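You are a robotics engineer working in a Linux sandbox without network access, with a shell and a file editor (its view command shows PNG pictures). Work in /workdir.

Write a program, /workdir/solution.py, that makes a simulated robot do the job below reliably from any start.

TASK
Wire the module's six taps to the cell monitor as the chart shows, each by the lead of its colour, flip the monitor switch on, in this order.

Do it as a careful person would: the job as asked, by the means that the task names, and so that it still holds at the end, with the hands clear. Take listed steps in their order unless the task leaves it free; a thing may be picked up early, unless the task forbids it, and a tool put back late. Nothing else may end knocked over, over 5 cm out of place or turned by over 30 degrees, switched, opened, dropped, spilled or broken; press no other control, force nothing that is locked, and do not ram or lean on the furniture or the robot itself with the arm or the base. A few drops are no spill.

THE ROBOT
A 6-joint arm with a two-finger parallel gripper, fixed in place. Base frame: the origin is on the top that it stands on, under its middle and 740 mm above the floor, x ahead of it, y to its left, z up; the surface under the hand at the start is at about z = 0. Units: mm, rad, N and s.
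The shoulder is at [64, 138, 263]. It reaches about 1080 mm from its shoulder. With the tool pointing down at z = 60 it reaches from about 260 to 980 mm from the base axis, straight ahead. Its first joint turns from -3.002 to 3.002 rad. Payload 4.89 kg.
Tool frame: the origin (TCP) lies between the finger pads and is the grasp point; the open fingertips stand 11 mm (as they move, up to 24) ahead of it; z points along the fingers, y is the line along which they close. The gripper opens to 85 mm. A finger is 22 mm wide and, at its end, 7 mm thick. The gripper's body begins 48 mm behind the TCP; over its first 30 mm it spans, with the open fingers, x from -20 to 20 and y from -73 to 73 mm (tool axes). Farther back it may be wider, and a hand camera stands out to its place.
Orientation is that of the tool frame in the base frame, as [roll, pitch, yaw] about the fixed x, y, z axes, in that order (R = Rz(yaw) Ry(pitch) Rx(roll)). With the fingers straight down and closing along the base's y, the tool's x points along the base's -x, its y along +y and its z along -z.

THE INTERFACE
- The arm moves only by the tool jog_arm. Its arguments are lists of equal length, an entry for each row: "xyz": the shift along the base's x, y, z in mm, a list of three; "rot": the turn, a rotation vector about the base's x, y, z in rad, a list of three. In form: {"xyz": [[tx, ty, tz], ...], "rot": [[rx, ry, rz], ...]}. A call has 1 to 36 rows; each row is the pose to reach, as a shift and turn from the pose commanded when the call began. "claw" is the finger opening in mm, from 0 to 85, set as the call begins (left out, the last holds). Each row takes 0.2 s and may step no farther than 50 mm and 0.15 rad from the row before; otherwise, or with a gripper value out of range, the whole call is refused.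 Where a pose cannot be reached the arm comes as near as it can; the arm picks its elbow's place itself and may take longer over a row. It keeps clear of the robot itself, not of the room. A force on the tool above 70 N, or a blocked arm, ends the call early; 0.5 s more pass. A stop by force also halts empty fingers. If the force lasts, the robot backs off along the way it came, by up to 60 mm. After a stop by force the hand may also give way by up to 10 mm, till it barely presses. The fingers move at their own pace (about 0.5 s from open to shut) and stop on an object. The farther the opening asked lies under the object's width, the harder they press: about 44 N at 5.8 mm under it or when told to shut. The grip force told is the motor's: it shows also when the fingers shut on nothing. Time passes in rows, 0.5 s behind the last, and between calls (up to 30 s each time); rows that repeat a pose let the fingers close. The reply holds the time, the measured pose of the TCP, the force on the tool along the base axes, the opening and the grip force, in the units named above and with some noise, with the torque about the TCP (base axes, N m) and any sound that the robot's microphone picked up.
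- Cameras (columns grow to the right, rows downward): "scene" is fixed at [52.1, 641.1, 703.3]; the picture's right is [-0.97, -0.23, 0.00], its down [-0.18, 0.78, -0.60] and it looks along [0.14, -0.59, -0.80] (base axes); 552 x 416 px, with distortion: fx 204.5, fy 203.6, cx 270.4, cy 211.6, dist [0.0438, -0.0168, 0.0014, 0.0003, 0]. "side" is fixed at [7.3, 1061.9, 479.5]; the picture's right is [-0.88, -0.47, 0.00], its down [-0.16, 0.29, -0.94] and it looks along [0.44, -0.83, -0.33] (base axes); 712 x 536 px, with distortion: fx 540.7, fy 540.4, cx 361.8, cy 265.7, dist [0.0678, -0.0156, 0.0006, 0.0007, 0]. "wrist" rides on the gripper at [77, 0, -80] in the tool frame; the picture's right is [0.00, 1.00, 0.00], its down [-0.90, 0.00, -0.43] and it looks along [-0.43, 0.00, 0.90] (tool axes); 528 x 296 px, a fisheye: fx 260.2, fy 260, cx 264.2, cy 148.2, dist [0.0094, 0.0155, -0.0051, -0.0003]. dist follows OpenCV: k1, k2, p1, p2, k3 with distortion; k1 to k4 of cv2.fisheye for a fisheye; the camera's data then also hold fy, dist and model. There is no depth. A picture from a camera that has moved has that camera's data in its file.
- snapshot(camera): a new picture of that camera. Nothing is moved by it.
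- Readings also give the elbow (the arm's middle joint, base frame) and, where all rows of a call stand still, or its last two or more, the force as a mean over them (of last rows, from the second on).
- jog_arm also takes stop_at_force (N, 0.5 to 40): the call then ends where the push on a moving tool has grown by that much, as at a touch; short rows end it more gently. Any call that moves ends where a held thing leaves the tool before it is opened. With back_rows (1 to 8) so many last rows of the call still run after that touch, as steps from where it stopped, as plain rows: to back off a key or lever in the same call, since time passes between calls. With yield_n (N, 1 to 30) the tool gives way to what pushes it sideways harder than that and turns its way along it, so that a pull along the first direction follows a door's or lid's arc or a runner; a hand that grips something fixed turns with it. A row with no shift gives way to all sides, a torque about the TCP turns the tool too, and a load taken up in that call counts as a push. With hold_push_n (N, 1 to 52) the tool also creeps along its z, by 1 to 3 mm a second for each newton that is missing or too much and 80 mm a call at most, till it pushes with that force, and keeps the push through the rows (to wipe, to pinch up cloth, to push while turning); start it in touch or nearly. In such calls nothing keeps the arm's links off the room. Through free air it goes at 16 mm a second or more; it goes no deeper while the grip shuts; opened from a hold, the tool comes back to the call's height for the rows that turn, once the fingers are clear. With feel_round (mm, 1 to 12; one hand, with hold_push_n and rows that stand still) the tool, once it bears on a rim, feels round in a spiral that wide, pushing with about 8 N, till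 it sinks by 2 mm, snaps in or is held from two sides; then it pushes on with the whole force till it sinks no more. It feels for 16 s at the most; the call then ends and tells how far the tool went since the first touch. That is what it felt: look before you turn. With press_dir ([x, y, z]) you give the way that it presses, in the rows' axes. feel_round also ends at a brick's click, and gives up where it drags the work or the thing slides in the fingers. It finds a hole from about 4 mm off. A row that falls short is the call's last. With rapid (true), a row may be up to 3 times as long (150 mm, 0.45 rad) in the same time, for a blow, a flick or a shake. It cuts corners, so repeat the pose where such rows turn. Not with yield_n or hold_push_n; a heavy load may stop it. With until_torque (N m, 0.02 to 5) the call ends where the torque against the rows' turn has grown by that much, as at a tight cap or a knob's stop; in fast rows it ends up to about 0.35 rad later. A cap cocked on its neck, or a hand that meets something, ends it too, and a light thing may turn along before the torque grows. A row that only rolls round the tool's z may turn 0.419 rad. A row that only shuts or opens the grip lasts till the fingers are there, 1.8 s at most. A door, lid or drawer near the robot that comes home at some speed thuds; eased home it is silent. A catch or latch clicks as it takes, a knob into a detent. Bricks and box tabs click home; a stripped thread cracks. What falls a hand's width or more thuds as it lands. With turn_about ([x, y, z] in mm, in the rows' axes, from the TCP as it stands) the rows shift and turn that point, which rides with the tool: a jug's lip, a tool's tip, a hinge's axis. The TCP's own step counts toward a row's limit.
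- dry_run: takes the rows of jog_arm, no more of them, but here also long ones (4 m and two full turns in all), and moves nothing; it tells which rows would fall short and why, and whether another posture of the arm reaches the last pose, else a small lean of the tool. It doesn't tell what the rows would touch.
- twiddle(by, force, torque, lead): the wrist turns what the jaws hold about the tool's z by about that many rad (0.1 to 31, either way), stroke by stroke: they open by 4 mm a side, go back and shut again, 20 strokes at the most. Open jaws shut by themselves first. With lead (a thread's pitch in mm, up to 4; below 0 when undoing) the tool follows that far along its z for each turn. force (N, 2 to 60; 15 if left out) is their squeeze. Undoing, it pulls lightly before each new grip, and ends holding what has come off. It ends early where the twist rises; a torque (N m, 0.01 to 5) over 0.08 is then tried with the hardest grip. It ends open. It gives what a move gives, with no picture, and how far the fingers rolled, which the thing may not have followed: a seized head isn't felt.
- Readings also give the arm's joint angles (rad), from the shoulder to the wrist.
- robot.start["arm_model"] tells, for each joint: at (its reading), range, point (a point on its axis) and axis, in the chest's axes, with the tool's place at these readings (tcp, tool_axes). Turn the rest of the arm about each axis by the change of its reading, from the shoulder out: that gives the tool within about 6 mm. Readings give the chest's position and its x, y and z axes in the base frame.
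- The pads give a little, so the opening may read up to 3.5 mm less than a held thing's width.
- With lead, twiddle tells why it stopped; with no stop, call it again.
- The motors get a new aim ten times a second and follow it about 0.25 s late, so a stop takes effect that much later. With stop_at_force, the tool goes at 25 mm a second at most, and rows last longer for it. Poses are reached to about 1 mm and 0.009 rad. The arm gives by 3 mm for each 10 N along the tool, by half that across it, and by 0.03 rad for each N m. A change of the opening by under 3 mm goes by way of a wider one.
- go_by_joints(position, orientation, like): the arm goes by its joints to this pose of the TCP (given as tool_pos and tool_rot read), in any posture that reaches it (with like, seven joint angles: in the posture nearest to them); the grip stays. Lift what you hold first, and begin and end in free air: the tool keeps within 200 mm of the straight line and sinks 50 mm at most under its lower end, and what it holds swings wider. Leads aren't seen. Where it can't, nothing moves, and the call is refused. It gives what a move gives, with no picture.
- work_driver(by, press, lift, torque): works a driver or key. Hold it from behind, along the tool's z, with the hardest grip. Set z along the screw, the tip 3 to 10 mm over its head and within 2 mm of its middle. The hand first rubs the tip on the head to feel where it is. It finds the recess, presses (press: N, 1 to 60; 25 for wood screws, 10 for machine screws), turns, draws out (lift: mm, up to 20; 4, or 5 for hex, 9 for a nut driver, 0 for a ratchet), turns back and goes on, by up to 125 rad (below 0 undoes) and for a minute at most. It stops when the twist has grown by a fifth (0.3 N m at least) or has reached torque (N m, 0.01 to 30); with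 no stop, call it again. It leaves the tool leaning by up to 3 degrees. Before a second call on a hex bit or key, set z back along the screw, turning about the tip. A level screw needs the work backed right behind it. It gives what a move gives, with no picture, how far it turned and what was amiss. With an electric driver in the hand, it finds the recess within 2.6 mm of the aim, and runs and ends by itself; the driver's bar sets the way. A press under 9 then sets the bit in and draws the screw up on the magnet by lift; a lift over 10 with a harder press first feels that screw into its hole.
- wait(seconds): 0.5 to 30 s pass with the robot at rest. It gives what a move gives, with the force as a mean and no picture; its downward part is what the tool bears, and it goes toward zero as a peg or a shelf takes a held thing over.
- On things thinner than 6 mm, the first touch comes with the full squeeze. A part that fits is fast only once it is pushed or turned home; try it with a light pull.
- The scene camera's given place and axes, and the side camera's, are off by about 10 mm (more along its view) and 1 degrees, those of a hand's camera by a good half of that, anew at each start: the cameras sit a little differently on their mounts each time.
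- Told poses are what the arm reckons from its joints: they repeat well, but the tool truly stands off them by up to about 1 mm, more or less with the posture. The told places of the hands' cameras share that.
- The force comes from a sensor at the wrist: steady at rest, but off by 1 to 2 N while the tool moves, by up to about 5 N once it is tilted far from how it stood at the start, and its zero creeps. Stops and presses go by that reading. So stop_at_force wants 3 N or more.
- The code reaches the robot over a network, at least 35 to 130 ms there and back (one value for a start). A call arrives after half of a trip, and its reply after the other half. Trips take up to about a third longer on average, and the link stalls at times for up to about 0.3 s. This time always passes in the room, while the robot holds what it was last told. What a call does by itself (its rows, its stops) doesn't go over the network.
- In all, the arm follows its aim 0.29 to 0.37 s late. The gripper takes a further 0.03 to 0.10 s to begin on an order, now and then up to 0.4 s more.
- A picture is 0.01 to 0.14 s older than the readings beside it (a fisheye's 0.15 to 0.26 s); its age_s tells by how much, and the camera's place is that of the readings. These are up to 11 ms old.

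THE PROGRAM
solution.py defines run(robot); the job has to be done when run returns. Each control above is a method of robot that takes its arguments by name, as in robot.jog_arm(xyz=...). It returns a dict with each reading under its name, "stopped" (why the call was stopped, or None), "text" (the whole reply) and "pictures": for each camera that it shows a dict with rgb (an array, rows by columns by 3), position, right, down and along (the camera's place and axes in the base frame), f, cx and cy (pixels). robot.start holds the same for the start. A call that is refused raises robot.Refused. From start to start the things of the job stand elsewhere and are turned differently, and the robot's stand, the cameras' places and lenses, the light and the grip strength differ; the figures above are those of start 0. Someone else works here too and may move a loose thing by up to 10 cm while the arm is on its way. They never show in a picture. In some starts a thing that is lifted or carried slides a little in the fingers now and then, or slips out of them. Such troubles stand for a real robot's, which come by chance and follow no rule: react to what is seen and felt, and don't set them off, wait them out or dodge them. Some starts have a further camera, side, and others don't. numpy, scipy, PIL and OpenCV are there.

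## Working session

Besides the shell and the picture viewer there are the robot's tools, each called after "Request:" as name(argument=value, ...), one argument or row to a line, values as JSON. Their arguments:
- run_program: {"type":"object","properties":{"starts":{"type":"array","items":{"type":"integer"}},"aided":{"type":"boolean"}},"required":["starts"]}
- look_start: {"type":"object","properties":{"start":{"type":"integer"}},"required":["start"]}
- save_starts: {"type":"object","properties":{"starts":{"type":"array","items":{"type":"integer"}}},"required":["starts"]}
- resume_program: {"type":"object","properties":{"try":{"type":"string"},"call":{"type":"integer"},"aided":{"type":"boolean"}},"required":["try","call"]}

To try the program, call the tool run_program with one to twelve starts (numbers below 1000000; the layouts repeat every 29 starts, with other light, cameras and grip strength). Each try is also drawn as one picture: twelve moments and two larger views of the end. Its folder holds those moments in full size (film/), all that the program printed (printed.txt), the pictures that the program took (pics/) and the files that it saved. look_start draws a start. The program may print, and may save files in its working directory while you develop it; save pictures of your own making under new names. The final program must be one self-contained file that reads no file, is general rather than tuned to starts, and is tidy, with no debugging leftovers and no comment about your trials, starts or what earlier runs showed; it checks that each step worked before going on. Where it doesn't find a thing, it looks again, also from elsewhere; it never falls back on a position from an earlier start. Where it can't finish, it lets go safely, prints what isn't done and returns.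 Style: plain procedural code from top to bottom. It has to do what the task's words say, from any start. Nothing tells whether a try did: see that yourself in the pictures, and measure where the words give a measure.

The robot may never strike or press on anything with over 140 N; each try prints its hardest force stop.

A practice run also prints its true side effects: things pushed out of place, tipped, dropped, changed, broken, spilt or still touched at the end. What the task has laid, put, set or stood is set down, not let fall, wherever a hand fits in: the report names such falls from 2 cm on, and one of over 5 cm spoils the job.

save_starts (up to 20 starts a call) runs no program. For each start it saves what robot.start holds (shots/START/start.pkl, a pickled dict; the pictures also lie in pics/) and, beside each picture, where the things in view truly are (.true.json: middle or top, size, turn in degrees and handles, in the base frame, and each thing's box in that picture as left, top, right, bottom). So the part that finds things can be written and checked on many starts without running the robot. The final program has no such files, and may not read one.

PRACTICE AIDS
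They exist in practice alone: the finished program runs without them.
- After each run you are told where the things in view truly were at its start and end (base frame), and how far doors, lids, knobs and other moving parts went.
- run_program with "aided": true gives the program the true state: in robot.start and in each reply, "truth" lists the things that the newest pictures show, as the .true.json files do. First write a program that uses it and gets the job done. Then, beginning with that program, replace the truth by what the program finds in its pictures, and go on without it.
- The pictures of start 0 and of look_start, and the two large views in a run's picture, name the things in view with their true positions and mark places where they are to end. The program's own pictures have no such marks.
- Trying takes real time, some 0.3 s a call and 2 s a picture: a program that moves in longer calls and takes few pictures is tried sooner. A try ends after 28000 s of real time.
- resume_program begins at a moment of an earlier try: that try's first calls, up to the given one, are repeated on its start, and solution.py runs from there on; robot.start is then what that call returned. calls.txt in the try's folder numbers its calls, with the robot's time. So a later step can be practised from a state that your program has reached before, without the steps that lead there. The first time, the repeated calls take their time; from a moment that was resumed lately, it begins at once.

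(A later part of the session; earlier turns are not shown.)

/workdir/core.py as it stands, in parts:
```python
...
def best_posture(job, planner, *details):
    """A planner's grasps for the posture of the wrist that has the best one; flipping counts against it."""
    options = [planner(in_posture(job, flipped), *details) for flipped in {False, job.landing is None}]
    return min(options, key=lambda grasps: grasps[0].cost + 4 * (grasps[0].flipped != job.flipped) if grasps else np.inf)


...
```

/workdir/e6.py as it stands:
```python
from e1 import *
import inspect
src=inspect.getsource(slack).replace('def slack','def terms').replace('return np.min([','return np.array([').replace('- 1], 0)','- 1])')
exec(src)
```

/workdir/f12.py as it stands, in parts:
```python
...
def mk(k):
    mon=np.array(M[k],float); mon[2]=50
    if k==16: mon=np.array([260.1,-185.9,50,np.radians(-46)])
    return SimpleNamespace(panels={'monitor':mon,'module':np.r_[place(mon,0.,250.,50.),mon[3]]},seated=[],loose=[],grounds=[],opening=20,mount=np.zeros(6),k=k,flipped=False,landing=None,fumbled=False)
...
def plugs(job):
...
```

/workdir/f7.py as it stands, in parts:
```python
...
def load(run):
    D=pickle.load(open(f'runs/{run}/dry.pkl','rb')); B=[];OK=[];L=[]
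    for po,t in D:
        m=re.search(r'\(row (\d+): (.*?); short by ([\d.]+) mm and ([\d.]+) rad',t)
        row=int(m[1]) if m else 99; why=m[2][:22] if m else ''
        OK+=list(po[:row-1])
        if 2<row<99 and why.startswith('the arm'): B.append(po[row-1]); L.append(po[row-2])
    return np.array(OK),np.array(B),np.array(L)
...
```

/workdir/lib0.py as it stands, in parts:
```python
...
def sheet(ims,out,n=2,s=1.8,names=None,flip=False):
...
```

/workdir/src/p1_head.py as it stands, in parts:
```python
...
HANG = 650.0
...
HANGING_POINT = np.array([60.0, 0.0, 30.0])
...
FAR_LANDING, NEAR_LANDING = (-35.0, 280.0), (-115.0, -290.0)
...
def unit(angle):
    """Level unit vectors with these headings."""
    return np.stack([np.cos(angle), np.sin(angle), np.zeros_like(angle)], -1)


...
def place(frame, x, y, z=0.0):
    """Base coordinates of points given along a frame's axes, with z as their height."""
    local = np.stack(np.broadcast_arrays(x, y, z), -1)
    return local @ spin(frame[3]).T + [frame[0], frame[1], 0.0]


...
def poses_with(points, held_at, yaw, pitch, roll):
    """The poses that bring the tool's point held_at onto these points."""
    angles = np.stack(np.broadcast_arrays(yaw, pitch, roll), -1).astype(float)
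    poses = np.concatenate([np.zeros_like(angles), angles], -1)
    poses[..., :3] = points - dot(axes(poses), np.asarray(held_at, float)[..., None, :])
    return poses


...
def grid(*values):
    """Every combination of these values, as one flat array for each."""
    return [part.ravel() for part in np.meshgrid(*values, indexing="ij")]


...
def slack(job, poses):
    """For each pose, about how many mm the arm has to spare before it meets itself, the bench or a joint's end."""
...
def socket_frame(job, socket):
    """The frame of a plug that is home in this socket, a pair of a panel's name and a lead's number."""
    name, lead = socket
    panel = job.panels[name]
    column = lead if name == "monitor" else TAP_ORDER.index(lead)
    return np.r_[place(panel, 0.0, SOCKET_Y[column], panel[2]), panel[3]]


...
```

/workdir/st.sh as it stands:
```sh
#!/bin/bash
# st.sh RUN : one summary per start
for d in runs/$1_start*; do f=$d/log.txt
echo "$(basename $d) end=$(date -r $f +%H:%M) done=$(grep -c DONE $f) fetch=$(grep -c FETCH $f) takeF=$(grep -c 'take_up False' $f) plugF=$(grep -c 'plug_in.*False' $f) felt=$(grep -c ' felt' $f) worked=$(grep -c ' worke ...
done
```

```bash
cd /workdir && grep -h -o "stopped[^(;]*" runs/032_start66/calls.txt | sort | uniq -c | sort -rn | head -5; cat > g2.py <<'E'
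from f12 import *
def three(k):
    job=mk(k); P=plugs(job); line=f'L{k}'
    for l in (3,4,5):
        job.loose=[]; job.seated=[(n,j) for n in job.panels for j in range(l)]+[('module',l)]
        tap=socket_frame(job,('module',l)); c=[]
        f=np.r_[place(tap,FAR_LANDING[0],FAR_LANDING[1]-27,14.),tap[3]+np.radians(80)]
        p=SimpleNamespace(lead=l,frame=f,path=f-np.arange(45)[:,None]*6*np.r_[unit(f[3]),0])
        G=best_posture(job,fitting_grasps,p,('monitor',l),[]); 
        pitch, roll = grid(*2 * [np.radians([0, -15, 15, -30, 30, -45, 45])])
        poses = poses_with(np.r_[place(tap,*FAR_LANDING)[:2],HANG], HANGING_POINT, tap[3], pitch, roll); ok=slack(job,poses)>10
        line+=f" {l}:"+(f'{G[0].cost:.0f}/{G[0].trouble:.0f}{"F"*G[0].flipped}' if G else '-')+f" lean{np.degrees(np.hypot(pitch,roll)[ok].min()) if ok.any() else -1:.0f}"
    return line
if __name__=='__main__':
    print('\n'.join(Pool(2).map(three,[0,2,3,4,6,7,8,10,11,13,14,16,17,25,27])))
E
python g2.py; python f12.py
```

```text
L0 3:6/4 lean15 4:5/3 lean15 5:4/3 lean0
L2 3:4/3F lean15 4:6/3 lean21 5:5/3 lean15
L3 3:4/3 lean0 4:4/3 lean0 5:4/3 lean0
L4 3:7/6 lean0 4:4/3F lean0 5:6/5 lean0
L6 3:4/3F lean15 4:5/3F lean15 5:11/3F lean0
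L7 3:4/3 lean30 4:5/3 lean30 5:6/3 lean21
L8 3:4/3F lean15 4:5/3F lean15 5:12/3F lean0
L10 3:4/3F lean15 4:5/3F lean15 5:11/3 lean0
L11 3:4/3 lean30 4:5/3 lean30 5:6/3 lean21
L13 3:4/3 lean30 4:5/3 lean30 5:6/3 lean21
L14 3:4/3F lean15 4:9/3 lean15 5:8/3 lean0
L16 3:4/3F lean15 4:5/3F lean15 5:13/3F lean0
L17 3:5/4 lean0 4:4/3F lean0 5:5/5 lean0
L25 3:4/3F lean15 4:5/3F lean15 5:14/3 lean0
L27 3:4/3 lean30 4:6/3 lean30 5:7/3 lean21
L4 T0:12[d26 y-360 p-20 r-4|0 w0] C0:NONE C2:11[d24 y-360 p-2 r-8|0 w0] C5:NONE 0.6s
L6 C2:12[d24 y-360 p-2 r0|-30 w0] C3:4F[d22 y0 p3 r0|0 w0] C4:8F[d22 y0 p3 r8|-14 w0] T4:NONE C5:14F[d19 y0 p3 r-8|-28 w0] 0.8s
L8 C2:12[d24 y-360 p-2 r0|-30 w0] C3:4F[d22 y0 p3 r0|0 w0] C4:9F[d24 y0 p0 r8|-18 w0] T4:NONE C5:15F[d16 y0 p7 r-8|-28 w0] 0.8s
L10 C1:9[d24 y-360 p-2 r0|-28 w0] C2:19[d26 y-360 p-4 r0|-32 w0] C3:4F[d22 y-0 p3 r0|0 w0] C4:8F[d22 y-0 p3 r8|-16 w0] T4:NONE C5:13[d19 y-0 p3 r-4|16 w1] 0.8s
L14 C2:18[d26 y-360 p-4 r0|-32 w0] C3:4F[d22 y0 p3 r0|0 w0] C4:8F[d22 y0 p3 r8|-16 w0] T4:NONE C5:9[d22 y0 p3 r-4|16 w1] 0.8s
L16 C2:12[d24 y-360 p-2 r0|-30 w0] C3:4F[d22 y-0 p3 r0|0 w0] C4:8F[d22 y-0 p3 r8|-16 w0] T4:NONE C5:20F[d19 y-0 p3 r-8|-28 w0] 0.8s
L17 T0:12[d26 y0 p-20 r-4|0 w0] C0:33F[d22 y25 p-4 r-4|0 w0] C2:10[d24 y0 p-2 r-8|0 w0] C5:NONE 0.6s
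L25 C2:14[d24 y-360 p-2 r0|-32 w0] C3:4F[d22 y0 p3 r0|0 w0] C4:8F[d22 y0 p3 r8|-16 w0] T4:NONE C5:18[d19 y0 p3 r-8|18 w2] 0.8s
```

Request:
run_program(
  starts=[93,97,112,101,98,114,89,92,104,96],
)

```text
start 93: the program ran to its end; ended at 738 s after 398 calls; force stops 0; side effects: none; picture: runs/033_start93/film.png
truly, at the start (base frame, mm): black lead middle [602.0, 262.0, 10.0]; black plug middle [491.0, 180.0, 14.0], turned 135.0 degrees; black plug middle [519.0, 151.0, 14.0], turned 135.0 degrees; brown lead middle [704.0, 161.0, 10.0]; brown plug middle [593.0, 78.0, 14.0], turned 135.0 degrees; brown plug middle [621.0, 50.0, 14.0], turned 135.0 degrees; red lead middle [653.0, 211.0, 10.0]; red plug middle [542.0, 129.0, 14.0], turned 135.0 degrees; red plug middle [570.0, 100.0, 14.0], turned 135.0 degrees; orange lead middle [36.0, -405.0, 10.0]; orange plug middle [119.0, -294.0, 14.0], turned -45.0 degrees; orange plug middle [147.0, -322.0, 14.0], turned -45.0 degrees; yellow lead middle [-15.0, -354.0, 10.0]; yellow plug middle [68.0, -243.0, 14.0], turned -45.0 degrees; yellow plug middle [96.0, -272.0, 14.0], turned -45.0 degrees; green lead middle [87.0, -456.0, 10.0]
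truly, at the end (base frame, mm): black lead middle [325.0, 52.0, 21.0]; black plug middle [318.0, -121.0, 50.0], turned -136.0 degrees; black plug middle [494.0, 55.0, 50.0], turned -135.0 degrees; brown lead middle [280.0, -1.0, 26.0]; brown plug middle [294.0, -145.0, 50.0], turned 43.0 degrees; brown plug middle [422.0, -17.0, 50.0], turned -135.0 degrees; red lead middle [314.0, -13.0, 37.0]; red plug middle [270.0, -170.0, 50.0], turned -136.0 degrees; red plug middle [470.0, 31.0, 50.0], turned -134.0 degrees; orange lead middle [246.0, -44.0, 26.0]; orange plug middle [397.0, -40.0, 50.0], turned 45.0 degrees; orange plug middle [246.0, -194.0, 50.0], turned -135.0 degrees; yellow lead middle [285.0, -59.0, 45.0]; yellow plug middle [222.0, -218.0, 50.0], turned 45.0 degrees; yellow plug middle [446.0, 7.0, 50.0], turned -134.0 degrees; green lead middle [215.0, -84.0, 29.0]
All six leads are plugged in, and the monitor is on.

start 97: the program ran to its end; ended at 719 s after 382 calls; force stops 0; side effects: none; picture: runs/033_start97/film.png
truly, at the start (base frame, mm): black lead middle [621.0, 291.0, 10.0]; black plug middle [509.0, 208.0, 14.0], turned 135.0 degrees; black plug middle [538.0, 180.0, 14.0], turned 135.0 degrees; brown lead middle [722.0, 188.0, 10.0]; brown plug middle [611.0, 106.0, 14.0], turned 135.0 degrees; brown plug middle [639.0, 78.0, 14.0], turned 135.0 degrees; red lead middle [672.0, 239.0, 10.0]; red plug middle [560.0, 157.0, 14.0], turned 135.0 degrees; red plug middle [588.0, 129.0, 14.0], turned 135.0 degrees; orange lead middle [36.0, -405.0, 10.0]; orange plug middle [119.0, -294.0, 14.0], turned -45.0 degrees; orange plug middle [147.0, -323.0, 14.0], turned -45.0 degrees; yellow lead middle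 [-15.0, -354.0, 10.0]; yellow plug middle [68.0, -243.0, 14.0], turned -45.0 degrees; yellow plug middle [96.0, -272.0, 14.0], turned -45.0 degrees; green lead middle [87.0, -456.0, 10.0]
truly, at the end (base frame, mm): black lead middle [309.0, 49.0, 20.0]; black plug middle [309.0, -123.0, 50.0], turned -134.0 degrees; black plug middle [480.0, 59.0, 50.0], turned -133.0 degrees; brown lead middle [267.0, -5.0, 26.0]; brown plug middle [285.0, -148.0, 50.0], turned 41.0 degrees; brown plug middle [410.0, -15.0, 50.0], turned -132.0 degrees; red lead middle [298.0, -11.0, 31.0]; red plug middle [262.0, -173.0, 50.0], turned -134.0 degrees; red plug middle [456.0, 34.0, 50.0], turned -132.0 degrees; orange lead middle [250.0, -49.0, 34.0]; orange plug middle [387.0, -40.0, 50.0], turned 47.0 degrees; orange plug middle [239.0, -198.0, 50.0], turned -133.0 degrees; yellow lead middle [267.0, -54.0, 41.0]; yellow plug middle [216.0, -222.0, 50.0], turned 46.0 degrees; yellow plug middle [433.0, 9.0, 50.0], turned -132.0 degrees; green lead middle [212.0, -75.0, 33.0]
All six leads are plugged in, and the monitor is on.

start 112: the program ran to its end; ended at 722 s after 397 calls; force stops 0; side effects: none; picture: runs/033_start112/film.png
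truly, at the start (base frame, mm): black lead middle [608.0, 280.0, 10.0]; black plug middle [504.0, 189.0, 14.0], turned 139.0 degrees; black plug middle [534.0, 163.0, 14.0], turned 139.0 degrees; brown lead middle [718.0, 186.0, 10.0]; brown plug middle [613.0, 95.0, 14.0], turned 139.0 degrees; brown plug middle [643.0, 69.0, 14.0], turned 139.0 degrees; red lead middle [663.0, 233.0, 10.0]; red plug middle [558.0, 142.0, 14.0], turned 139.0 degrees; red plug middle [589.0, 116.0, 14.0], turned 139.0 degrees; orange lead middle [36.0, -405.0, 10.0]; orange plug middle [119.0, -294.0, 14.0], turned -45.0 degrees; orange plug middle [147.0, -323.0, 14.0], turned -45.0 degrees; yellow lead middle [-15.0, -354.0, 10.0]; yellow plug middle [68.0, -243.0, 14.0], turned -45.0 degrees; yellow plug middle [96.0, -272.0, 14.0], turned -45.0 degrees; green lead middle [87.0, -456.0, 10.0]
truly, at the end (base frame, mm): black lead middle [316.0, 51.0, 22.0]; black plug middle [310.0, -122.0, 50.0], turned -135.0 degrees; black plug middle [485.0, 55.0, 50.0], turned -134.0 degrees; brown lead middle [272.0, -4.0, 30.0]; brown plug middle [286.0, -147.0, 50.0], turned 41.0 degrees; brown plug middle [414.0, -17.0, 50.0], turned -134.0 degrees; red lead middle [303.0, -12.0, 34.0]; red plug middle [262.0, -171.0, 50.0], turned -136.0 degrees; red plug middle [461.0, 31.0, 50.0], turned -134.0 degrees; orange lead middle [235.0, -44.0, 27.0]; orange plug middle [390.0, -41.0, 50.0], turned 45.0 degrees; orange plug middle [238.0, -195.0, 50.0], turned -135.0 degrees; yellow lead middle [270.0, -51.0, 42.0]; yellow plug middle [214.0, -219.0, 50.0], turned 45.0 degrees; yellow plug middle [438.0, 7.0, 50.0], turned -134.0 degrees; green lead middle [207.0, -88.0, 30.0]
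All six leads are plugged in, and the monitor is on.

start 101: the program ran to its end; ended at 696 s after 371 calls; force stops 0; side effects: sl green lead is still touched; picture: runs/033_start101/film.png
truly, at the start (base frame, mm): black lead middle [618.0, 293.0, 10.0]; black plug middle [507.0, 210.0, 14.0], turned 135.0 degrees; black plug middle [536.0, 182.0, 14.0], turned 135.0 degrees; brown lead middle [720.0, 192.0, 10.0]; brown plug middle [610.0, 109.0, 14.0], turned 135.0 degrees; brown plug middle [638.0, 81.0, 14.0], turned 135.0 degrees; red lead middle [669.0, 243.0, 10.0]; red plug middle [559.0, 159.0, 14.0], turned 135.0 degrees; red plug middle [587.0, 131.0, 14.0], turned 135.0 degrees; orange lead middle [36.0, -405.0, 10.0]; orange plug middle [119.0, -294.0, 14.0], turned -45.0 degrees; orange plug middle [147.0, -322.0, 14.0], turned -45.0 degrees; yellow lead middle [-15.0, -354.0, 10.0]; yellow plug middle [68.0, -243.0, 14.0], turned -45.0 degrees; yellow plug middle [96.0, -272.0, 14.0], turned -45.0 degrees; green lead middle [87.0, -456.0, 10.0]
truly, at the end (base frame, mm): black lead middle [310.0, 47.0, 21.0]; black plug middle [312.0, -125.0, 50.0], turned -133.0 degrees; black plug middle [481.0, 59.0, 50.0], turned -132.0 degrees; brown lead middle [268.0, -9.0, 27.0]; brown plug middle [288.0, -150.0, 50.0], turned 45.0 degrees; brown plug middle [412.0, -16.0, 50.0], turned -132.0 degrees; red lead middle [301.0, -14.0, 34.0]; red plug middle [265.0, -174.0, 50.0], turned -134.0 degrees; red plug middle [457.0, 34.0, 50.0], turned -132.0 degrees; orange lead middle [248.0, -50.0, 37.0]; orange plug middle [389.0, -41.0, 50.0], turned 48.0 degrees; orange plug middle [243.0, -200.0, 50.0], turned -133.0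 degrees; yellow lead middle [270.0, -55.0, 45.0]; yellow plug middle [220.0, -225.0, 50.0], turned 47.0 degrees; yellow plug middle [435.0, 9.0, 50.0], turned -132.0 degrees; green lead middle [235.0, -154.0, 74.0]
All six leads are plugged in, and the monitor is on.

start 98: the program ran to its end; ended at 2225 s after 1019 calls; force stops 1, the hardest at 70 N; side effects: none; picture: runs/033_start98/film.png
truly, at the start (base frame, mm): black lead middle [231.0, 723.0, 10.0]; black plug middle [213.0, 586.0, 14.0], turned -179.0 degrees; black plug middle [253.0, 586.0, 14.0], turned -179.0 degrees; brown lead middle [375.0, 725.0, 10.0]; brown plug middle [357.0, 587.0, 14.0], turned -179.0 degrees; brown plug middle [397.0, 588.0, 14.0], turned -179.0 degrees; red lead middle [303.0, 724.0, 10.0]; red plug middle [285.0, 587.0, 14.0], turned -179.0 degrees; red plug middle [325.0, 587.0, 14.0], turned -179.0 degrees; orange lead middle [307.0, -165.0, 10.0]; orange plug middle [289.0, -28.0, 14.0], turned -1.0 degrees; orange plug middle [329.0, -29.0, 14.0], turned -1.0 degrees; yellow lead middle [235.0, -164.0, 10.0]; yellow plug middle [217.0, -27.0, 14.0], turned -1.0 degrees; yellow plug middle [257.0, -28.0, 14.0], turned -1.0 degrees; green lead middle [379.0, -167.0, 10.0]
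truly, at the end (base frame, mm): black lead middle [205.0, 332.0, 22.0]; black plug middle [329.0, 202.0, 50.0], turned -86.0 degrees; black plug middle [313.0, 451.0, 50.0], turned -86.0 degrees; brown lead middle [244.0, 201.0, 32.0]; brown plug middle [331.0, 168.0, 50.0], turned 93.0 degrees; brown plug middle [319.0, 349.0, 50.0], turned -85.0 degrees; red lead middle [249.0, 273.0, 36.0]; red plug middle [334.0, 134.0, 50.0], turned -87.0 degrees; red plug middle [315.0, 417.0, 50.0], turned -85.0 degrees; orange lead middle [272.0, 22.0, 31.0]; orange plug middle [332.0, -176.0, 15.0], turned 131.0 degrees; orange plug middle [333.0, 100.0, 50.0], turned -87.0 degrees; yellow lead middle [234.0, -169.0, 11.0]; yellow plug middle [218.0, -32.0, 14.0], turned -3.0 degrees; yellow plug middle [259.0, -33.0, 14.0], turned -3.0 degrees; green lead middle [379.0, -173.0, 11.0]
Not done: the orange lead could not be plugged in. Leads still to be wired: orange, yellow, green. The switch is not on.

start 114: the program ran to its end; ended at 821 s after 422 calls; force stops 0; side effects: none; picture: runs/033_start114/film.png
truly, at the start (base frame, mm): black lead middle [225.0, 714.0, 10.0]; black plug middle [206.0, 577.0, 14.0], turned -179.0 degrees; black plug middle [246.0, 577.0, 14.0], turned -179.0 degrees; brown lead middle [369.0, 716.0, 10.0]; brown plug middle [350.0, 579.0, 14.0], turned -179.0 degrees; brown plug middle [390.0, 579.0, 14.0], turned -179.0 degrees; red lead middle [297.0, 715.0, 10.0]; red plug middle [278.0, 578.0, 14.0], turned -179.0 degrees; red plug middle [318.0, 578.0, 14.0], turned -179.0 degrees; orange lead middle [312.0, -161.0, 10.0]; orange plug middle [292.0, -24.0, 14.0], turned 0.0 degrees; orange plug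 middle [332.0, -24.0, 14.0], turned 0.0 degrees; yellow lead middle [240.0, -161.0, 10.0]; yellow plug middle [220.0, -24.0, 14.0], turned 0.0 degrees; yellow plug middle [260.0, -24.0, 14.0], turned 0.0 degrees; green lead middle [384.0, -161.0, 10.0]
truly, at the end (base frame, mm): black lead middle [212.0, 373.0, 24.0]; black plug middle [328.0, 235.0, 50.0], turned -90.0 degrees; black plug middle [328.0, 485.0, 50.0], turned -90.0 degrees; brown lead middle [218.0, 298.0, 30.0]; brown plug middle [328.0, 201.0, 50.0], turned 89.0 degrees; brown plug middle [328.0, 383.0, 50.0], turned -89.0 degrees; red lead middle [224.0, 285.0, 30.0]; red plug middle [328.0, 167.0, 50.0], turned -90.0 degrees; red plug middle [328.0, 451.0, 50.0], turned -89.0 degrees; orange lead middle [222.0, 239.0, 28.0]; orange plug middle [328.0, 349.0, 50.0], turned 90.0 degrees; orange plug middle [328.0, 133.0, 50.0], turned -91.0 degrees; yellow lead middle [229.0, 265.0, 40.0]; yellow plug middle [328.0, 99.0, 50.0], turned -91.0 degrees; yellow plug middle [328.0, 417.0, 50.0], turned -90.0 degrees; green lead middle [231.0, 190.0, 35.0]
All six leads are plugged in, and the monitor is on.

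start 89: the program ran to its end; ended at 724 s after 421 calls; force stops 0; side effects: none; picture: runs/033_start89/film.png
truly, at the start (base frame, mm): black lead middle [224.0, 624.0, 10.0]; black plug middle [217.0, 486.0, 14.0], turned -175.0 degrees; black plug middle [257.0, 489.0, 14.0], turned -175.0 degrees; brown lead middle [367.0, 637.0, 10.0]; brown plug middle [360.0, 499.0, 14.0], turned -175.0 degrees; brown plug middle [400.0, 503.0, 14.0], turned -175.0 degrees; red lead middle [296.0, 631.0, 10.0]; red plug middle [288.0, 492.0, 14.0], turned -175.0 degrees; red plug middle [328.0, 496.0, 14.0], turned -175.0 degrees; orange lead middle [312.0, -261.0, 10.0]; orange plug middle [292.0, -124.0, 14.0], turned 0.0 degrees; orange plug middle [332.0, -124.0, 14.0], turned 0.0 degrees; yellow lead middle [240.0, -261.0, 10.0]; yellow plug middle [220.0, -124.0, 14.0], turned 0.0 degrees; yellow plug middle [260.0, -124.0, 14.0], turned 0.0 degrees; green lead middle [384.0, -261.0, 10.0]
truly, at the end (base frame, mm): black lead middle [212.0, 263.0, 19.0]; black plug middle [328.0, 135.0, 50.0], turned -90.0 degrees; black plug middle [328.0, 385.0, 50.0], turned -90.0 degrees; brown lead middle [233.0, 167.0, 25.0]; brown plug middle [328.0, 101.0, 50.0], turned 90.0 degrees; brown plug middle [328.0, 283.0, 50.0], turned -90.0 degrees; red lead middle [242.0, 192.0, 23.0]; red plug middle [328.0, 67.0, 50.0], turned -90.0 degrees; red plug middle [328.0, 351.0, 50.0], turned -90.0 degrees; orange lead middle [229.0, 175.0, 30.0]; orange plug middle [328.0, 249.0, 50.0], turned 86.0 degrees; orange plug middle [328.0, 33.0, 50.0], turned -90.0 degrees; yellow lead middle [227.0, 154.0, 31.0]; yellow plug middle [328.0, 317.0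, 50.0], turned -90.0 degrees; yellow plug middle [326.0, -1.0, 50.0], turned -91.0 degrees; green lead middle [243.0, 120.0, 39.0]
All six leads are plugged in, and the monitor is on.

start 92: the program ran to its end; ended at 707 s after 370 calls; force stops 0; side effects: none; picture: runs/033_start92/film.png
truly, at the start (base frame, mm): black lead middle [585.0, 278.0, 10.0]; black plug middle [482.0, 186.0, 14.0], turned 140.0 degrees; black plug middle [513.0, 160.0, 14.0], turned 140.0 degrees; brown lead middle [696.0, 186.0, 10.0]; brown plug middle [593.0, 94.0, 14.0], turned 140.0 degrees; brown plug middle [623.0, 68.0, 14.0], turned 140.0 degrees; red lead middle [640.0, 232.0, 10.0]; red plug middle [537.0, 140.0, 14.0], turned 140.0 degrees; red plug middle [568.0, 114.0, 14.0], turned 140.0 degrees; orange lead middle [36.0, -405.0, 10.0]; orange plug middle [119.0, -294.0, 14.0], turned -45.0 degrees; orange plug middle [147.0, -322.0, 14.0], turned -45.0 degrees; yellow lead middle [-15.0, -354.0, 10.0]; yellow plug middle [68.0, -243.0, 14.0], turned -45.0 degrees; yellow plug middle [96.0, -272.0, 14.0], turned -45.0 degrees; green lead middle [87.0, -456.0, 10.0]
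truly, at the end (base frame, mm): black lead middle [332.0, 41.0, 21.0]; black plug middle [323.0, -131.0, 50.0], turned -136.0 degrees; black plug middle [502.0, 43.0, 50.0], turned -135.0 degrees; brown lead middle [288.0, -13.0, 27.0]; brown plug middle [299.0, -155.0, 50.0], turned 42.0 degrees; brown plug middle [430.0, -29.0, 50.0], turned -135.0 degrees; red lead middle [318.0, -21.0, 37.0]; red plug middle [276.0, -180.0, 50.0], turned -136.0 degrees; red plug middle [478.0, 19.0, 50.0], turned -134.0 degrees; orange lead middle [270.0, -53.0, 38.0]; orange plug middle [405.0, -52.0, 50.0], turned 44.0 degrees; orange plug middle [251.0, -203.0, 50.0], turned -136.0 degrees; yellow lead middle [286.0, -61.0, 43.0]; yellow plug middle [227.0, -227.0, 50.0], turned 44.0 degrees; yellow plug middle [454.0, -5.0, 50.0], turned -135.0 degrees; green lead middle [226.0, -99.0, 30.0]
All six leads are plugged in, and the monitor is on.

start 104: the program ran to its end; ended at 616 s after 345 calls; force stops 0; side effects: none; picture: runs/033_start104/film.png
truly, at the start (base frame, mm): black lead middle [231.0, 13.0, 10.0]; black plug middle [218.0, -125.0, 14.0], turned -177.0 degrees; black plug middle [258.0, -123.0, 14.0], turned -177.0 degrees; brown lead middle [375.0, 20.0, 10.0]; brown plug middle [362.0, -118.0, 14.0], turned -177.0 degrees; brown plug middle [402.0, -116.0, 14.0], turned -177.0 degrees; red lead middle [303.0, 16.0, 10.0]; red plug middle [290.0, -122.0, 14.0], turned -177.0 degrees; red plug middle [330.0, -120.0, 14.0], turned -177.0 degrees; orange lead middle [312.0, -861.0, 10.0]; orange plug middle [292.0, -724.0, 14.0], turned 0.0 degrees; orange plug middle [332.0, -724.0, 14.0], turned 0.0 degrees; yellow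 lead middle [240.0, -861.0, 10.0]; yellow plug middle [220.0, -724.0, 14.0], turned 0.0 degrees; yellow plug middle [260.0, -724.0, 14.0], turned 0.0 degrees; green lead middle [384.0, -861.0, 10.0]
truly, at the end (base frame, mm): black lead middle [196.0, -334.0, 21.0]; black plug middle [310.0, -464.0, 50.0], turned -92.0 degrees; black plug middle [317.0, -214.0, 50.0], turned -91.0 degrees; brown lead middle [194.0, -404.0, 28.0]; brown plug middle [309.0, -498.0, 50.0], turned 88.0 degrees; brown plug middle [314.0, -316.0, 50.0], turned -91.0 degrees; red lead middle [220.0, -387.0, 30.0]; red plug middle [308.0, -532.0, 50.0], turned -91.0 degrees; red plug middle [316.0, -248.0, 50.0], turned -91.0 degrees; orange lead middle [204.0, -455.0, 31.0]; orange plug middle [313.0, -350.0, 50.0], turned 89.0 degrees; orange plug middle [307.0, -566.0, 50.0], turned -92.0 degrees; yellow lead middle [244.0, -439.0, 44.0]; yellow plug middle [315.0, -282.0, 50.0], turned -92.0 degrees; yellow plug middle [307.0, -600.0, 50.0], turned -92.0 degrees; green lead middle [204.0, -506.0, 32.0]
All six leads are plugged in, and the monitor is on.

start 96: the program ran to its end; ended at 694 s after 358 calls; force stops 0; side effects: sl green lead is still touched; picture: runs/033_start96/film.png
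truly, at the start (base frame, mm): black lead middle [617.0, 277.0, 10.0]; black plug middle [502.0, 198.0, 14.0], turned 133.0 degrees; black plug middle [529.0, 169.0, 14.0], turned 133.0 degrees; brown lead middle [714.0, 171.0, 10.0]; brown plug middle [600.0, 93.0, 14.0], turned 133.0 degrees; brown plug middle [627.0, 63.0, 14.0], turned 133.0 degrees; red lead middle [666.0, 224.0, 10.0]; red plug middle [551.0, 145.0, 14.0], turned 133.0 degrees; red plug middle [578.0, 116.0, 14.0], turned 133.0 degrees; orange lead middle [36.0, -405.0, 10.0]; orange plug middle [119.0, -294.0, 14.0], turned -45.0 degrees; orange plug middle [147.0, -322.0, 14.0], turned -45.0 degrees; yellow lead middle [-15.0, -354.0, 10.0]; yellow plug middle [68.0, -243.0, 14.0], turned -45.0 degrees; yellow plug middle [96.0, -272.0, 14.0], turned -45.0 degrees; green lead middle [87.0, -456.0, 10.0]
truly, at the end (base frame, mm): black lead middle [334.0, 37.0, 22.0]; black plug middle [327.0, -136.0, 50.0], turned -135.0 degrees; black plug middle [504.0, 40.0, 50.0], turned -135.0 degrees; brown lead middle [287.0, -16.0, 30.0]; brown plug middle [303.0, -160.0, 50.0], turned 44.0 degrees; brown plug middle [432.0, -32.0, 50.0], turned -135.0 degrees; red lead middle [302.0, -1.0, 28.0]; red plug middle [279.0, -184.0, 50.0], turned -135.0 degrees; red plug middle [480.0, 16.0, 50.0], turned -135.0 degrees; orange lead middle [259.0, -58.0, 31.0]; orange plug middle [408.0, -56.0, 50.0], turned 45.0 degrees; orange plug middle [255.0, -208.0, 50.0], turned -135.0 degrees; yellow lead middle [285.0, -61.0, 44.0]; yellow plug middle [231.0, -233.0, 50.0], turned 45.0 degrees; yellow plug middle [456.0, -8.0, 50.0], turned -135.0 degrees; green lead middle [240.0, -159.0, 75.0]
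All six leads are plugged in, and the monitor is on.
```

```bash
cd /workdir; ./st.sh 033; tail -32 runs/033_start101/log.txt | cut -c1-190; echo; tail -24 runs/033_start96/log.txt | cut -c1-190
```

```text
033_start101 end=07:15 done=1 fetch=1 takeF=0 plugF=0 felt=1 worked=1 noroute=1 oor=0 
033_start104 end=07:07 done=1 fetch=0 takeF=0 plugF=0 felt=0 worked=1 noroute=0 oor=0 
033_start112 end=07:18 done=1 fetch=1 takeF=0 plugF=0 felt=1 worked=5 noroute=5 oor=0 
033_start114 end=07:16 done=1 fetch=3 takeF=1 plugF=0 felt=3 worked=5 noroute=0 oor=0 
033_start89 end=07:14 done=1 fetch=3 takeF=0 plugF=0 felt=0 worked=2 noroute=0 oor=0 
033_start92 end=07:15 done=1 fetch=1 takeF=0 plugF=0 felt=3 worked=3 noroute=1 oor=0 
033_start93 end=07:18 done=1 fetch=1 takeF=0 plugF=0 felt=2 worked=5 noroute=5 oor=0 
033_start96 end=07:14 done=1 fetch=0 takeF=0 plugF=0 felt=1 worked=12 noroute=1 oor=0 
033_start97 end=07:16 done=1 fetch=1 takeF=0 plugF=0 felt=2 worked=5 noroute=1 oor=0 
033_start98 end=08:53 done=0 fetch=3 takeF=2 plugF=15 felt=32 worked=197 noroute=5 oor=0 [1016 2221s] Unfinished: the orange lead could not be plugged in
[272 525s]  take_up True gap 11.2
[272 525s]    drawn [-50.67 505.82  61.17] 0.18221856507541614
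[277 536s]    before [-18.9  -0.7   0.1] F [-1. -1. -2.] gap 11.2 
[278 540s]    pushed [ 1.2  0.9 -0.1] F [-2. -1. -1.] gap 11.2 
[280 543s]  plug_in ('monitor', 4) True roll 22
[283 548s] search green [([74.5, -163.2, 87.3], 0.86), ([34.1, -161.2, 88.4], 0.86)] truth 
[287 553s]  hover ([74.5, -163.0, 87.8], 0.86, 'd', 24, 'ypr', [0.0, 0.0, -4.0], 'cost', 8.5, '', '')
[289 558s]    ground 7.6 8.1
[294 566s]  take_up True gap 11.5
[299 576s]    before [-19.9  -0.7  -0.4] F [-0. -1. -1.] gap 11.5 
[300 579s]    pushed [ 0.3  0.7 -0.2] F [-2.  0. -2.] gap 11.5 
[302 582s]  plug_in ('monitor', 5) True roll 13
[305 587s] search green [([49.0, -169.3, 10.4], 0.86)] truth 
[311 599s]  hover ([49.3, -170.7, 9.7], 0.84, 'd', 67, 'ypr', [-3.0, 0.0, 0.0], 'cost', 5.2, 'FETCH', '')
[313 603s]    ground 7.7 7.6
[318 610s]  take_up True gap 3.2
[325 623s]  set_down [  56.8 -215.    21.7]
[328 625s] search green [([58.1, -217.4, 19.5], 0.86)] truth 
[332 630s]  hover ([58.6, -217.2, 20.2], 0.88, 'd', 22, 'ypr', [0.0, 3.0, 0.0], 'cost', 1.5, '', '')
[334 636s]    ground 7.8 8.9
[338 642s]  take_up True gap 11.2
[340 650s]    drawn [-148.96  309.13   95.  ] 0.0
[345 657s]    before [-19.3   0.6   0.3] F [-0.  0.  0.] gap 11.2 
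[346 661s]    pushed [ 0.3  1.  -0.4] F [-1.  1. -0.] gap 11.2 
[348 664s]  plug_in ('module', 5) True roll -6
[351 667s]    contrast [0.49, 0.42, 0.9, 1.04, 0.7, 0.62]
[354 669s]    contrast [0.57, 0.47, 1.09, 1.0, 0.92, 0.63]
[357 672s]    knob 36.0
[363 688s]     ['heard: click', 'stopped in row 27: the torque grew by the amount asked; the commanded pose is now the meas']
[363 688s]    turn [-1.1  1.3 -0.1] F [ 1. -1. -0.] gap 12.1  -35.0 [-0.32, -0.28, 0.42] {'snap', 'click', 'heard'}
[368 693s]    knob -29.999999999999996
[368 693s] DONE {'snap', 'click', 'heard'}

[287 569s]    pushed [ 1.9 -0.3  0. ] F [-2.  0. -0.] gap 11.2 
[289 572s]  plug_in ('monitor', 4) True roll 22
[292 577s] search green [([64.9, -163.0, 89.7], 0.86), ([24.6, -163.1, 90.4], 0.85)] truth 
[296 583s]  hover ([64.1, -162.5, 90.4], 0.85, 'd', 24, 'ypr', [-0.0, 0.0, 0.0], 'cost', 6.3, '', '')
[298 588s]    ground 7.7 10.1
[303 596s]  take_up True gap 11.7
[308 605s]    before [-18.6  -0.    0.2] F [-0.  0. -0.] gap 11.7 
[309 609s]    pushed [ 0.7 -0.  -0.2] F [-2. -0. -1.] gap 11.2 
[311 612s]  plug_in ('monitor', 5) True roll 12
[314 617s] search green [([39.2, -174.6, -1.9], 0.86)] truth 
[318 624s]  hover ([39.5, -174.4, -1.4], 0.88, 'd', 26, 'ypr', [0.0, -10.0, 8.0], 'cost', 16.0, '', '')
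[320 629s]    ground 7.4 8.7
[325 637s]  take_up True gap 11.7
[327 646s]    drawn [-149.24  309.05   95.  ] 0.0
[332 653s]    before [-19.1   1.1  -0.1] F [-0. -0. -1.] gap 11.7 
[333 657s]    pushed [ 0.9 -0.1 -0.9] F [-2. -0. -1.] gap 11.7 
[335 660s]  plug_in ('module', 5) True roll -12
[338 663s]    contrast [0.64, 0.38, 0.92, 0.52, 0.85, 0.63]
[341 666s]    contrast [0.66, 0.5, 1.12, 1.04, 0.95, 0.67]
[344 669s]    knob 32.0
[350 686s]     ['heard: click', 'stopped in row 27: the torque grew by the amount asked; the commanded pose is now the meas']
[350 686s]    turn [ 0.5 -0.   0.1] F [-1. -1. -0.] gap 12.1  -36.0 [-0.1, -0.03, 0.31] {'click', 'snap', 'heard'}
[355 691s]    knob -34.0
[355 691s] DONE {'click', 'snap', 'heard'}
```

View /workdir/runs/033_start101/film.png

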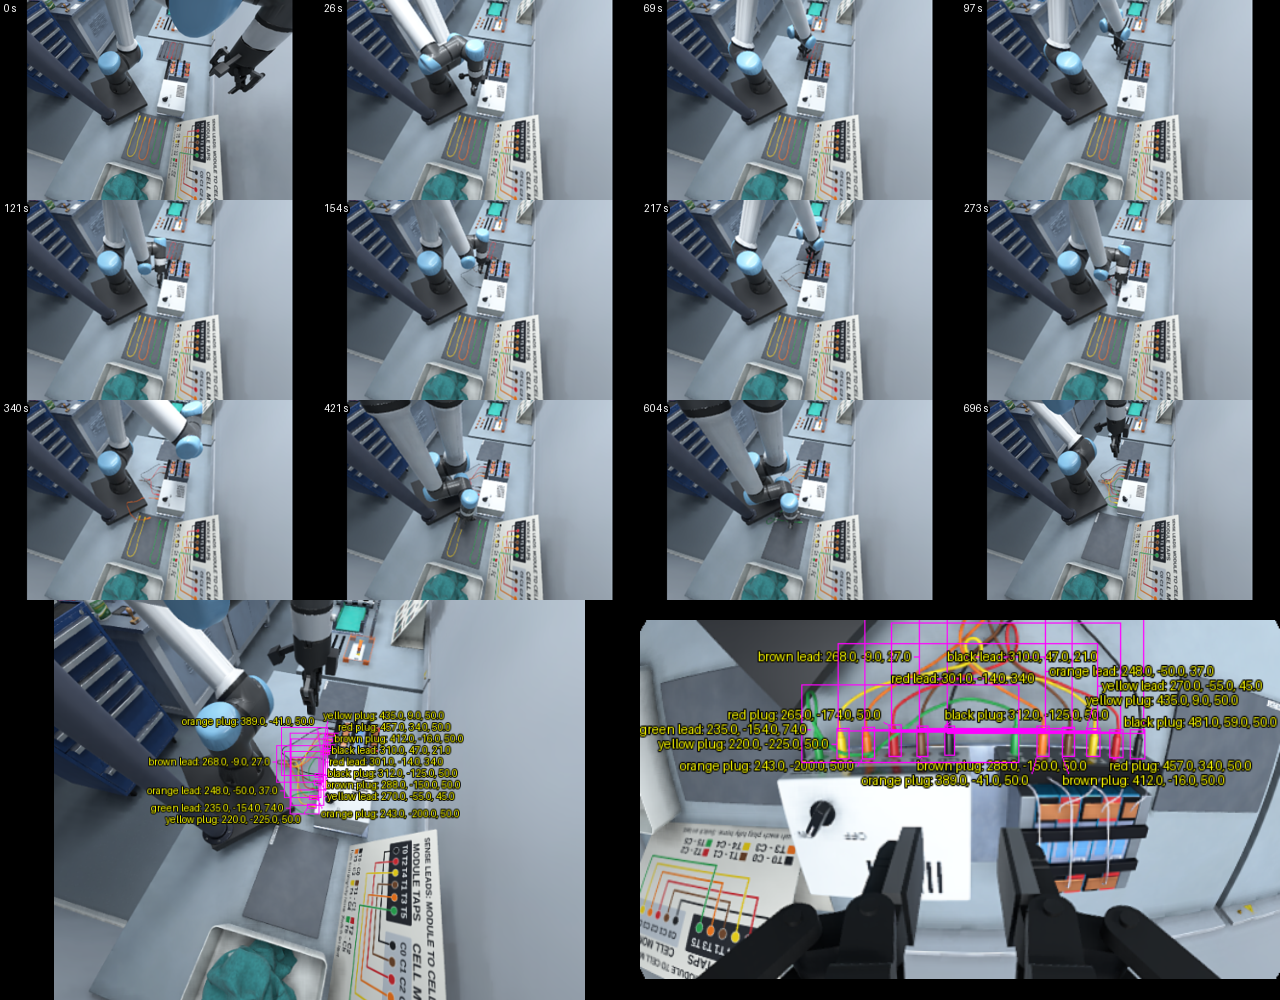

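```bash
cd /workdir && python - <<'E'
import pickle,glob
from e1 import *
ims=[]
for r in ('033_start101','033_start96','033_start93'):
    S=pickle.load(open(f'runs/{r}/shots.pkl','rb'))
    print(r,[s['call'] for s in S[-8:]], S[-1]['panels']['monitor'])
    ims+= [S[-6]['pic']['rgb'],S[-5]['pic']['rgb']]
sheet(ims,'v.png',s=1.3)
E
ls runs/033_start101/film
```

```text
033_start101 [328, 332, 345, 351, 354, 357, 368, 371] [ 261.6 -196.    50.    -0.7]
033_start96 [314, 318, 332, 338, 341, 344, 355, 358] [ 275.5 -204.4   50.    -0.8]
033_start93 [356, 360, 372, 378, 381, 384, 395, 398] [ 265.5 -190.1   49.7   -0.8]
00_0s.png
01_26s.png
02_69s.png
03_97s.png
04_121s.png
05_154s.png
06_217s.png
07_273s.png
08_340s.png
09_421s.png
10_604s.png
11_696s.png
```

View /workdir/v.png

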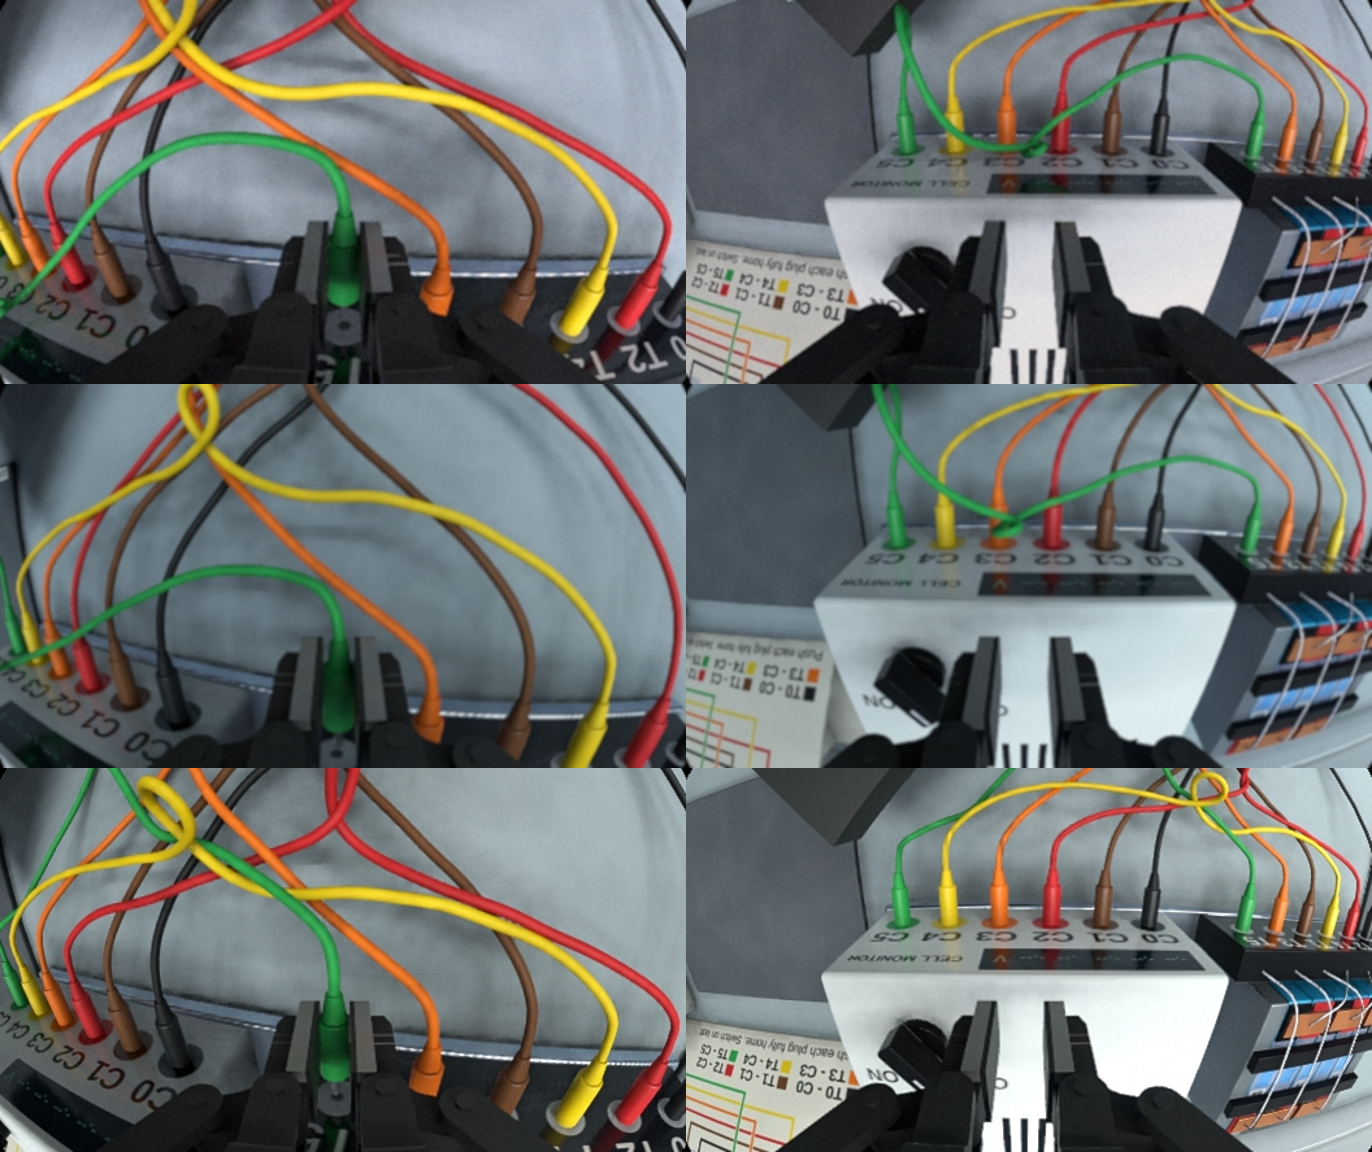

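```bash
cd /workdir && python - <<'E'
import json
d=json.load(open('shots/0/pics/000_scene.true.json')); d=d if isinstance(d,list) else d.get('things',d)
for t in d[:3]: print(t)
E
grep -v -e worked runs/033_start98/log.txt | sed -n '/search orange/,$p' | cut -c1-170 | head -75
```

```text
{'name': 'black lead', 'centre': [240.0, 561.0, 10.0], 'corners': [[226.0, 662.0, 10.0], [220.0, 447.0, 14.0], [260.0, 447.0, 14.0], [257.0, 659.0, 10.0]], 'top_z': 14.0, 'box': [191, 277, 231, 360]}
{'name': 'black plug', 'centre': [220.0, 424.0, 14.0], 'size': [12.0, 12.0, 50.0], 'yaw': -180.0, 'tilt': 90, 'foot_top_z': [8.0, 20.0], 'box': [230, 266, 236, 280]}
{'name': 'black plug', 'centre': [260.0, 424.0, 14.0], 'size': [12.0, 12.0, 50.0], 'yaw': 180.0, 'tilt': 90, 'foot_top_z': [8.0, 20.0], 'box': [219, 264, 225, 278]}
[161 274s] search orange [([-50.8, -166.2, 89.4], 0.92), ([-10.3, -167.3, 88.2], 0.91)] truth 
[165 280s]  hover ([-11.7, -166.7, 89.4], 0.9, 'd', 22, 'ypr', [0.0, 3.0, 4.0], 'cost', 4.5, '', '')
[167 285s]    ground 7.7 10.8
[172 292s]  take_up True gap 11.7
[177 302s]    before [-18.8  -1.   -0. ] F [-0. -1. -0.] gap 11.7 
[178 304s]    pushed [-14.4  -0.1  -0.3] F [-3. -1. -0.] gap 11.7 
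[179 307s]    felt [-5.7  1.3  1. ] F [-0. -2. -1.] gap 11.7 
[183 314s]  plug_in ('monitor', 3) True roll -12
[186 318s] search orange [([-54.1, -160.2, 62.9], 0.92)] truth 
[199 343s]  hover ([-56.6, -161.3, 62.3], 0.89, 'd', 10, 'ypr', [0.0, 12.0, 0.0], 'cost', 3.6, 'FETCH', 'FLIP')
[201 346s]    ground 18.4 2.6
[202 347s]    ground 18.3 2.6
[203 348s]  take_up False gap 20.3
[213 363s] search orange [([-52.7, -160.9, 60.6], 0.9)] truth 
[214 363s] DRY (row 3: the arm would meet the robot's body; short by 5.0 mm and 0.087 rad; another postur
[215 363s] DRY (row 3: the arm would meet the robot's body; short by 5.0 mm and 0.087 rad; another postur
[216 363s] DRY (row 3: the arm would meet the robot's body; short by 5.0 mm and 0.087 rad; another postur
[216 363s]    no route [ -94.9 -247.2  -53.4] [239.35  -0.92   0.     0.  ]
[217 363s] DRY (row 2: the arm would meet the robot's body; short by 5.0 mm and 0.07 rad; another posture
[218 363s] DRY (row 2: the arm would meet the robot's body; short by 5.0 mm and 0.07 rad; another posture
[219 363s] DRY (row 2: the arm would meet the robot's body; short by 5.0 mm and 0.07 rad; another posture
[219 363s]    no route [-103.6 -242.4  -68.4] [288.6   -1.19   0.     0.  ]
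[220 363s] DRY (row 2: the arm would meet the robot's body; short by 5.0 mm and 0.087 rad; another postur
[221 363s] DRY (row 2: the arm would meet the robot's body; short by 5.0 mm and 0.087 rad; another postur
[222 363s] DRY (row 2: the arm would meet the robot's body; short by 3.0 mm and 0.052 rad; another postur
[222 363s]    no route [-107.6 -243.4  -83.4] [288.6   -1.45   0.     0.  ]
[227 377s]  hover ([-54.5, -160.7, 59.9], 0.91, 'd', 142, 'ypr', [-74.0, -35.0, 0.0], 'cost', 10.4, 'FETCH', '')
[229 382s]    ground -0.2 12.3
[230 383s]     ['stopped in row 1: the force on the tool passed its limit at 70 N (the readings are from af']
[234 389s]  take_up True gap 2.1
[235 389s] DRY (row 25: the arm would meet the robot's body; short by 25.0 mm and 0.0 rad; another postur
[236 389s] DRY (row 26: the arm would meet the robot's body; short by 25.0 mm and 0.0 rad; another postur
[237 389s] DRY (row 26: the arm would meet the robot's body; short by 25.0 mm and 0.0 rad; another postur
[237 389s]    no route [  11.9 -361.   105.9] [58.95  1.86 -0.61  0.  ]
[238 389s] DRY (row 24: the arm would meet the robot's body; short by 21.0 mm and 0.0 rad; no clear postu
[239 389s] DRY (row 23: the arm would meet the robot's body; short by 21.0 mm and 0.0 rad; no clear postu
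[240 389s] DRY (row 24: the arm would meet the robot's body; short by 21.0 mm and 0.0 rad; no clear postu
[240 389s]    no route [ -25.3 -378.4   90.9] [58.95  1.59 -0.61  0.  ]
[247 412s]  set_down [ -47.7 -268.7   90.9]
[250 416s] search orange [([-10.0, -233.6, 60.5], 0.91)] truth 
[254 420s]  hover ([-9.8, -233.4, 60.5], 0.9, 'd', 22, 'ypr', [0.0, 0.0, 4.0], 'cost', 3.1, '', '')
[256 425s]    ground 13.6 7.9
[257 427s]    ground 7.9 7.9
[262 434s]  take_up True gap 11.2
[265 444s]    drawn [-148.88  377.16   95.  ] 0.0
[270 452s]    before [-20.8   0.2   0.6] F [-38.  10.  28.] gap 11.2 
[271 453s]    pushed [-18.7   0.2   1.5] F [-2.  0.  7.] gap 11.2 
[272 466s]    felt [-18.8   4.4  12. ] F [-7. -2. -4.] gap 11.2 
[274 484s]    felt [-18.8   5.9  18.1] F [-8.  2. -2.] gap 11.2 
[289 510s]  plug_in ('module', 3) False roll 0
[296 528s]  set_down [  -9.3 -354.3  -74.5]
[299 533s] search orange [([-2.0, -348.6, -73.0], 0.9)] truth 
[303 541s]  hover ([-3.1, -349.1, -74.2], 0.9, 'd', 22, 'ypr', [0.0, 0.0, 0.0], 'cost', 1.9, '', '')
[305 546s]    ground 8.1 9.7
[308 551s]  take_up True gap 11.7
[311 561s]    drawn [-148.88  377.16   95.  ] 0.0
[316 568s]    before [-20.1  -0.4   1.2] F [-29.   9.  33.] gap 11.2 
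[317 570s]    pushed [-18.4  -0.1   2.7] F [-2. -0. 10.] gap 11.2 
[318 578s]    felt [-17.9  -0.8  12.3] F [-7.  1. -1.] gap 11.2 
[320 596s]    felt [-18.4   2.9  16.5] F [-8. -0. -3.] gap 11.2 
[335 622s]  plug_in ('module', 3) False roll 0
[342 639s]  set_down [ -27.9 -371.7  -74.2]
[345 645s] search orange [([-29.4, -354.7, -93.9], 0.84)] truth 
[350 654s]  hover ([-31.2, -354.3, -96.4], 0.91, 'd', 22, 'ypr', [0.0, 0.0, 0.0], 'cost', 2.2, '', '')
[352 659s]    ground 8.1 8.3
[355 664s]  take_up True gap 11.7
[358 674s]    drawn [-148.88  377.16   95.  ] 0.0
[363 682s]    before [-19.7  -0.4   0.8] F [-21.   1.  29.] gap 11.2 
[364 683s]    pushed [-19.3  -0.2   2.5] F [-4.  0. 10.] gap 11.2 
[365 692s]    felt [-19.1  -0.3  11.7] F [-8.  2.  0.] gap 11.2 
[367 710s]    felt [-19.2   1.6  17. ] F [-6. -1. -3.] gap 11.2 
[382 735s]  plug_in ('module', 3) False roll 0
[389 753s]  set_down [ -18.  -370.9  -96.4]
[393 759s] search orange [([-15.6, -349.9, -98.2], 0.83)] truth 
[398 769s]  hover ([-17.4, -349.3, -100.2], 0.9, 'd', 22, 'ypr', [0.0, 0.0, 0.0], 'cost', 2.3, '', '')
```

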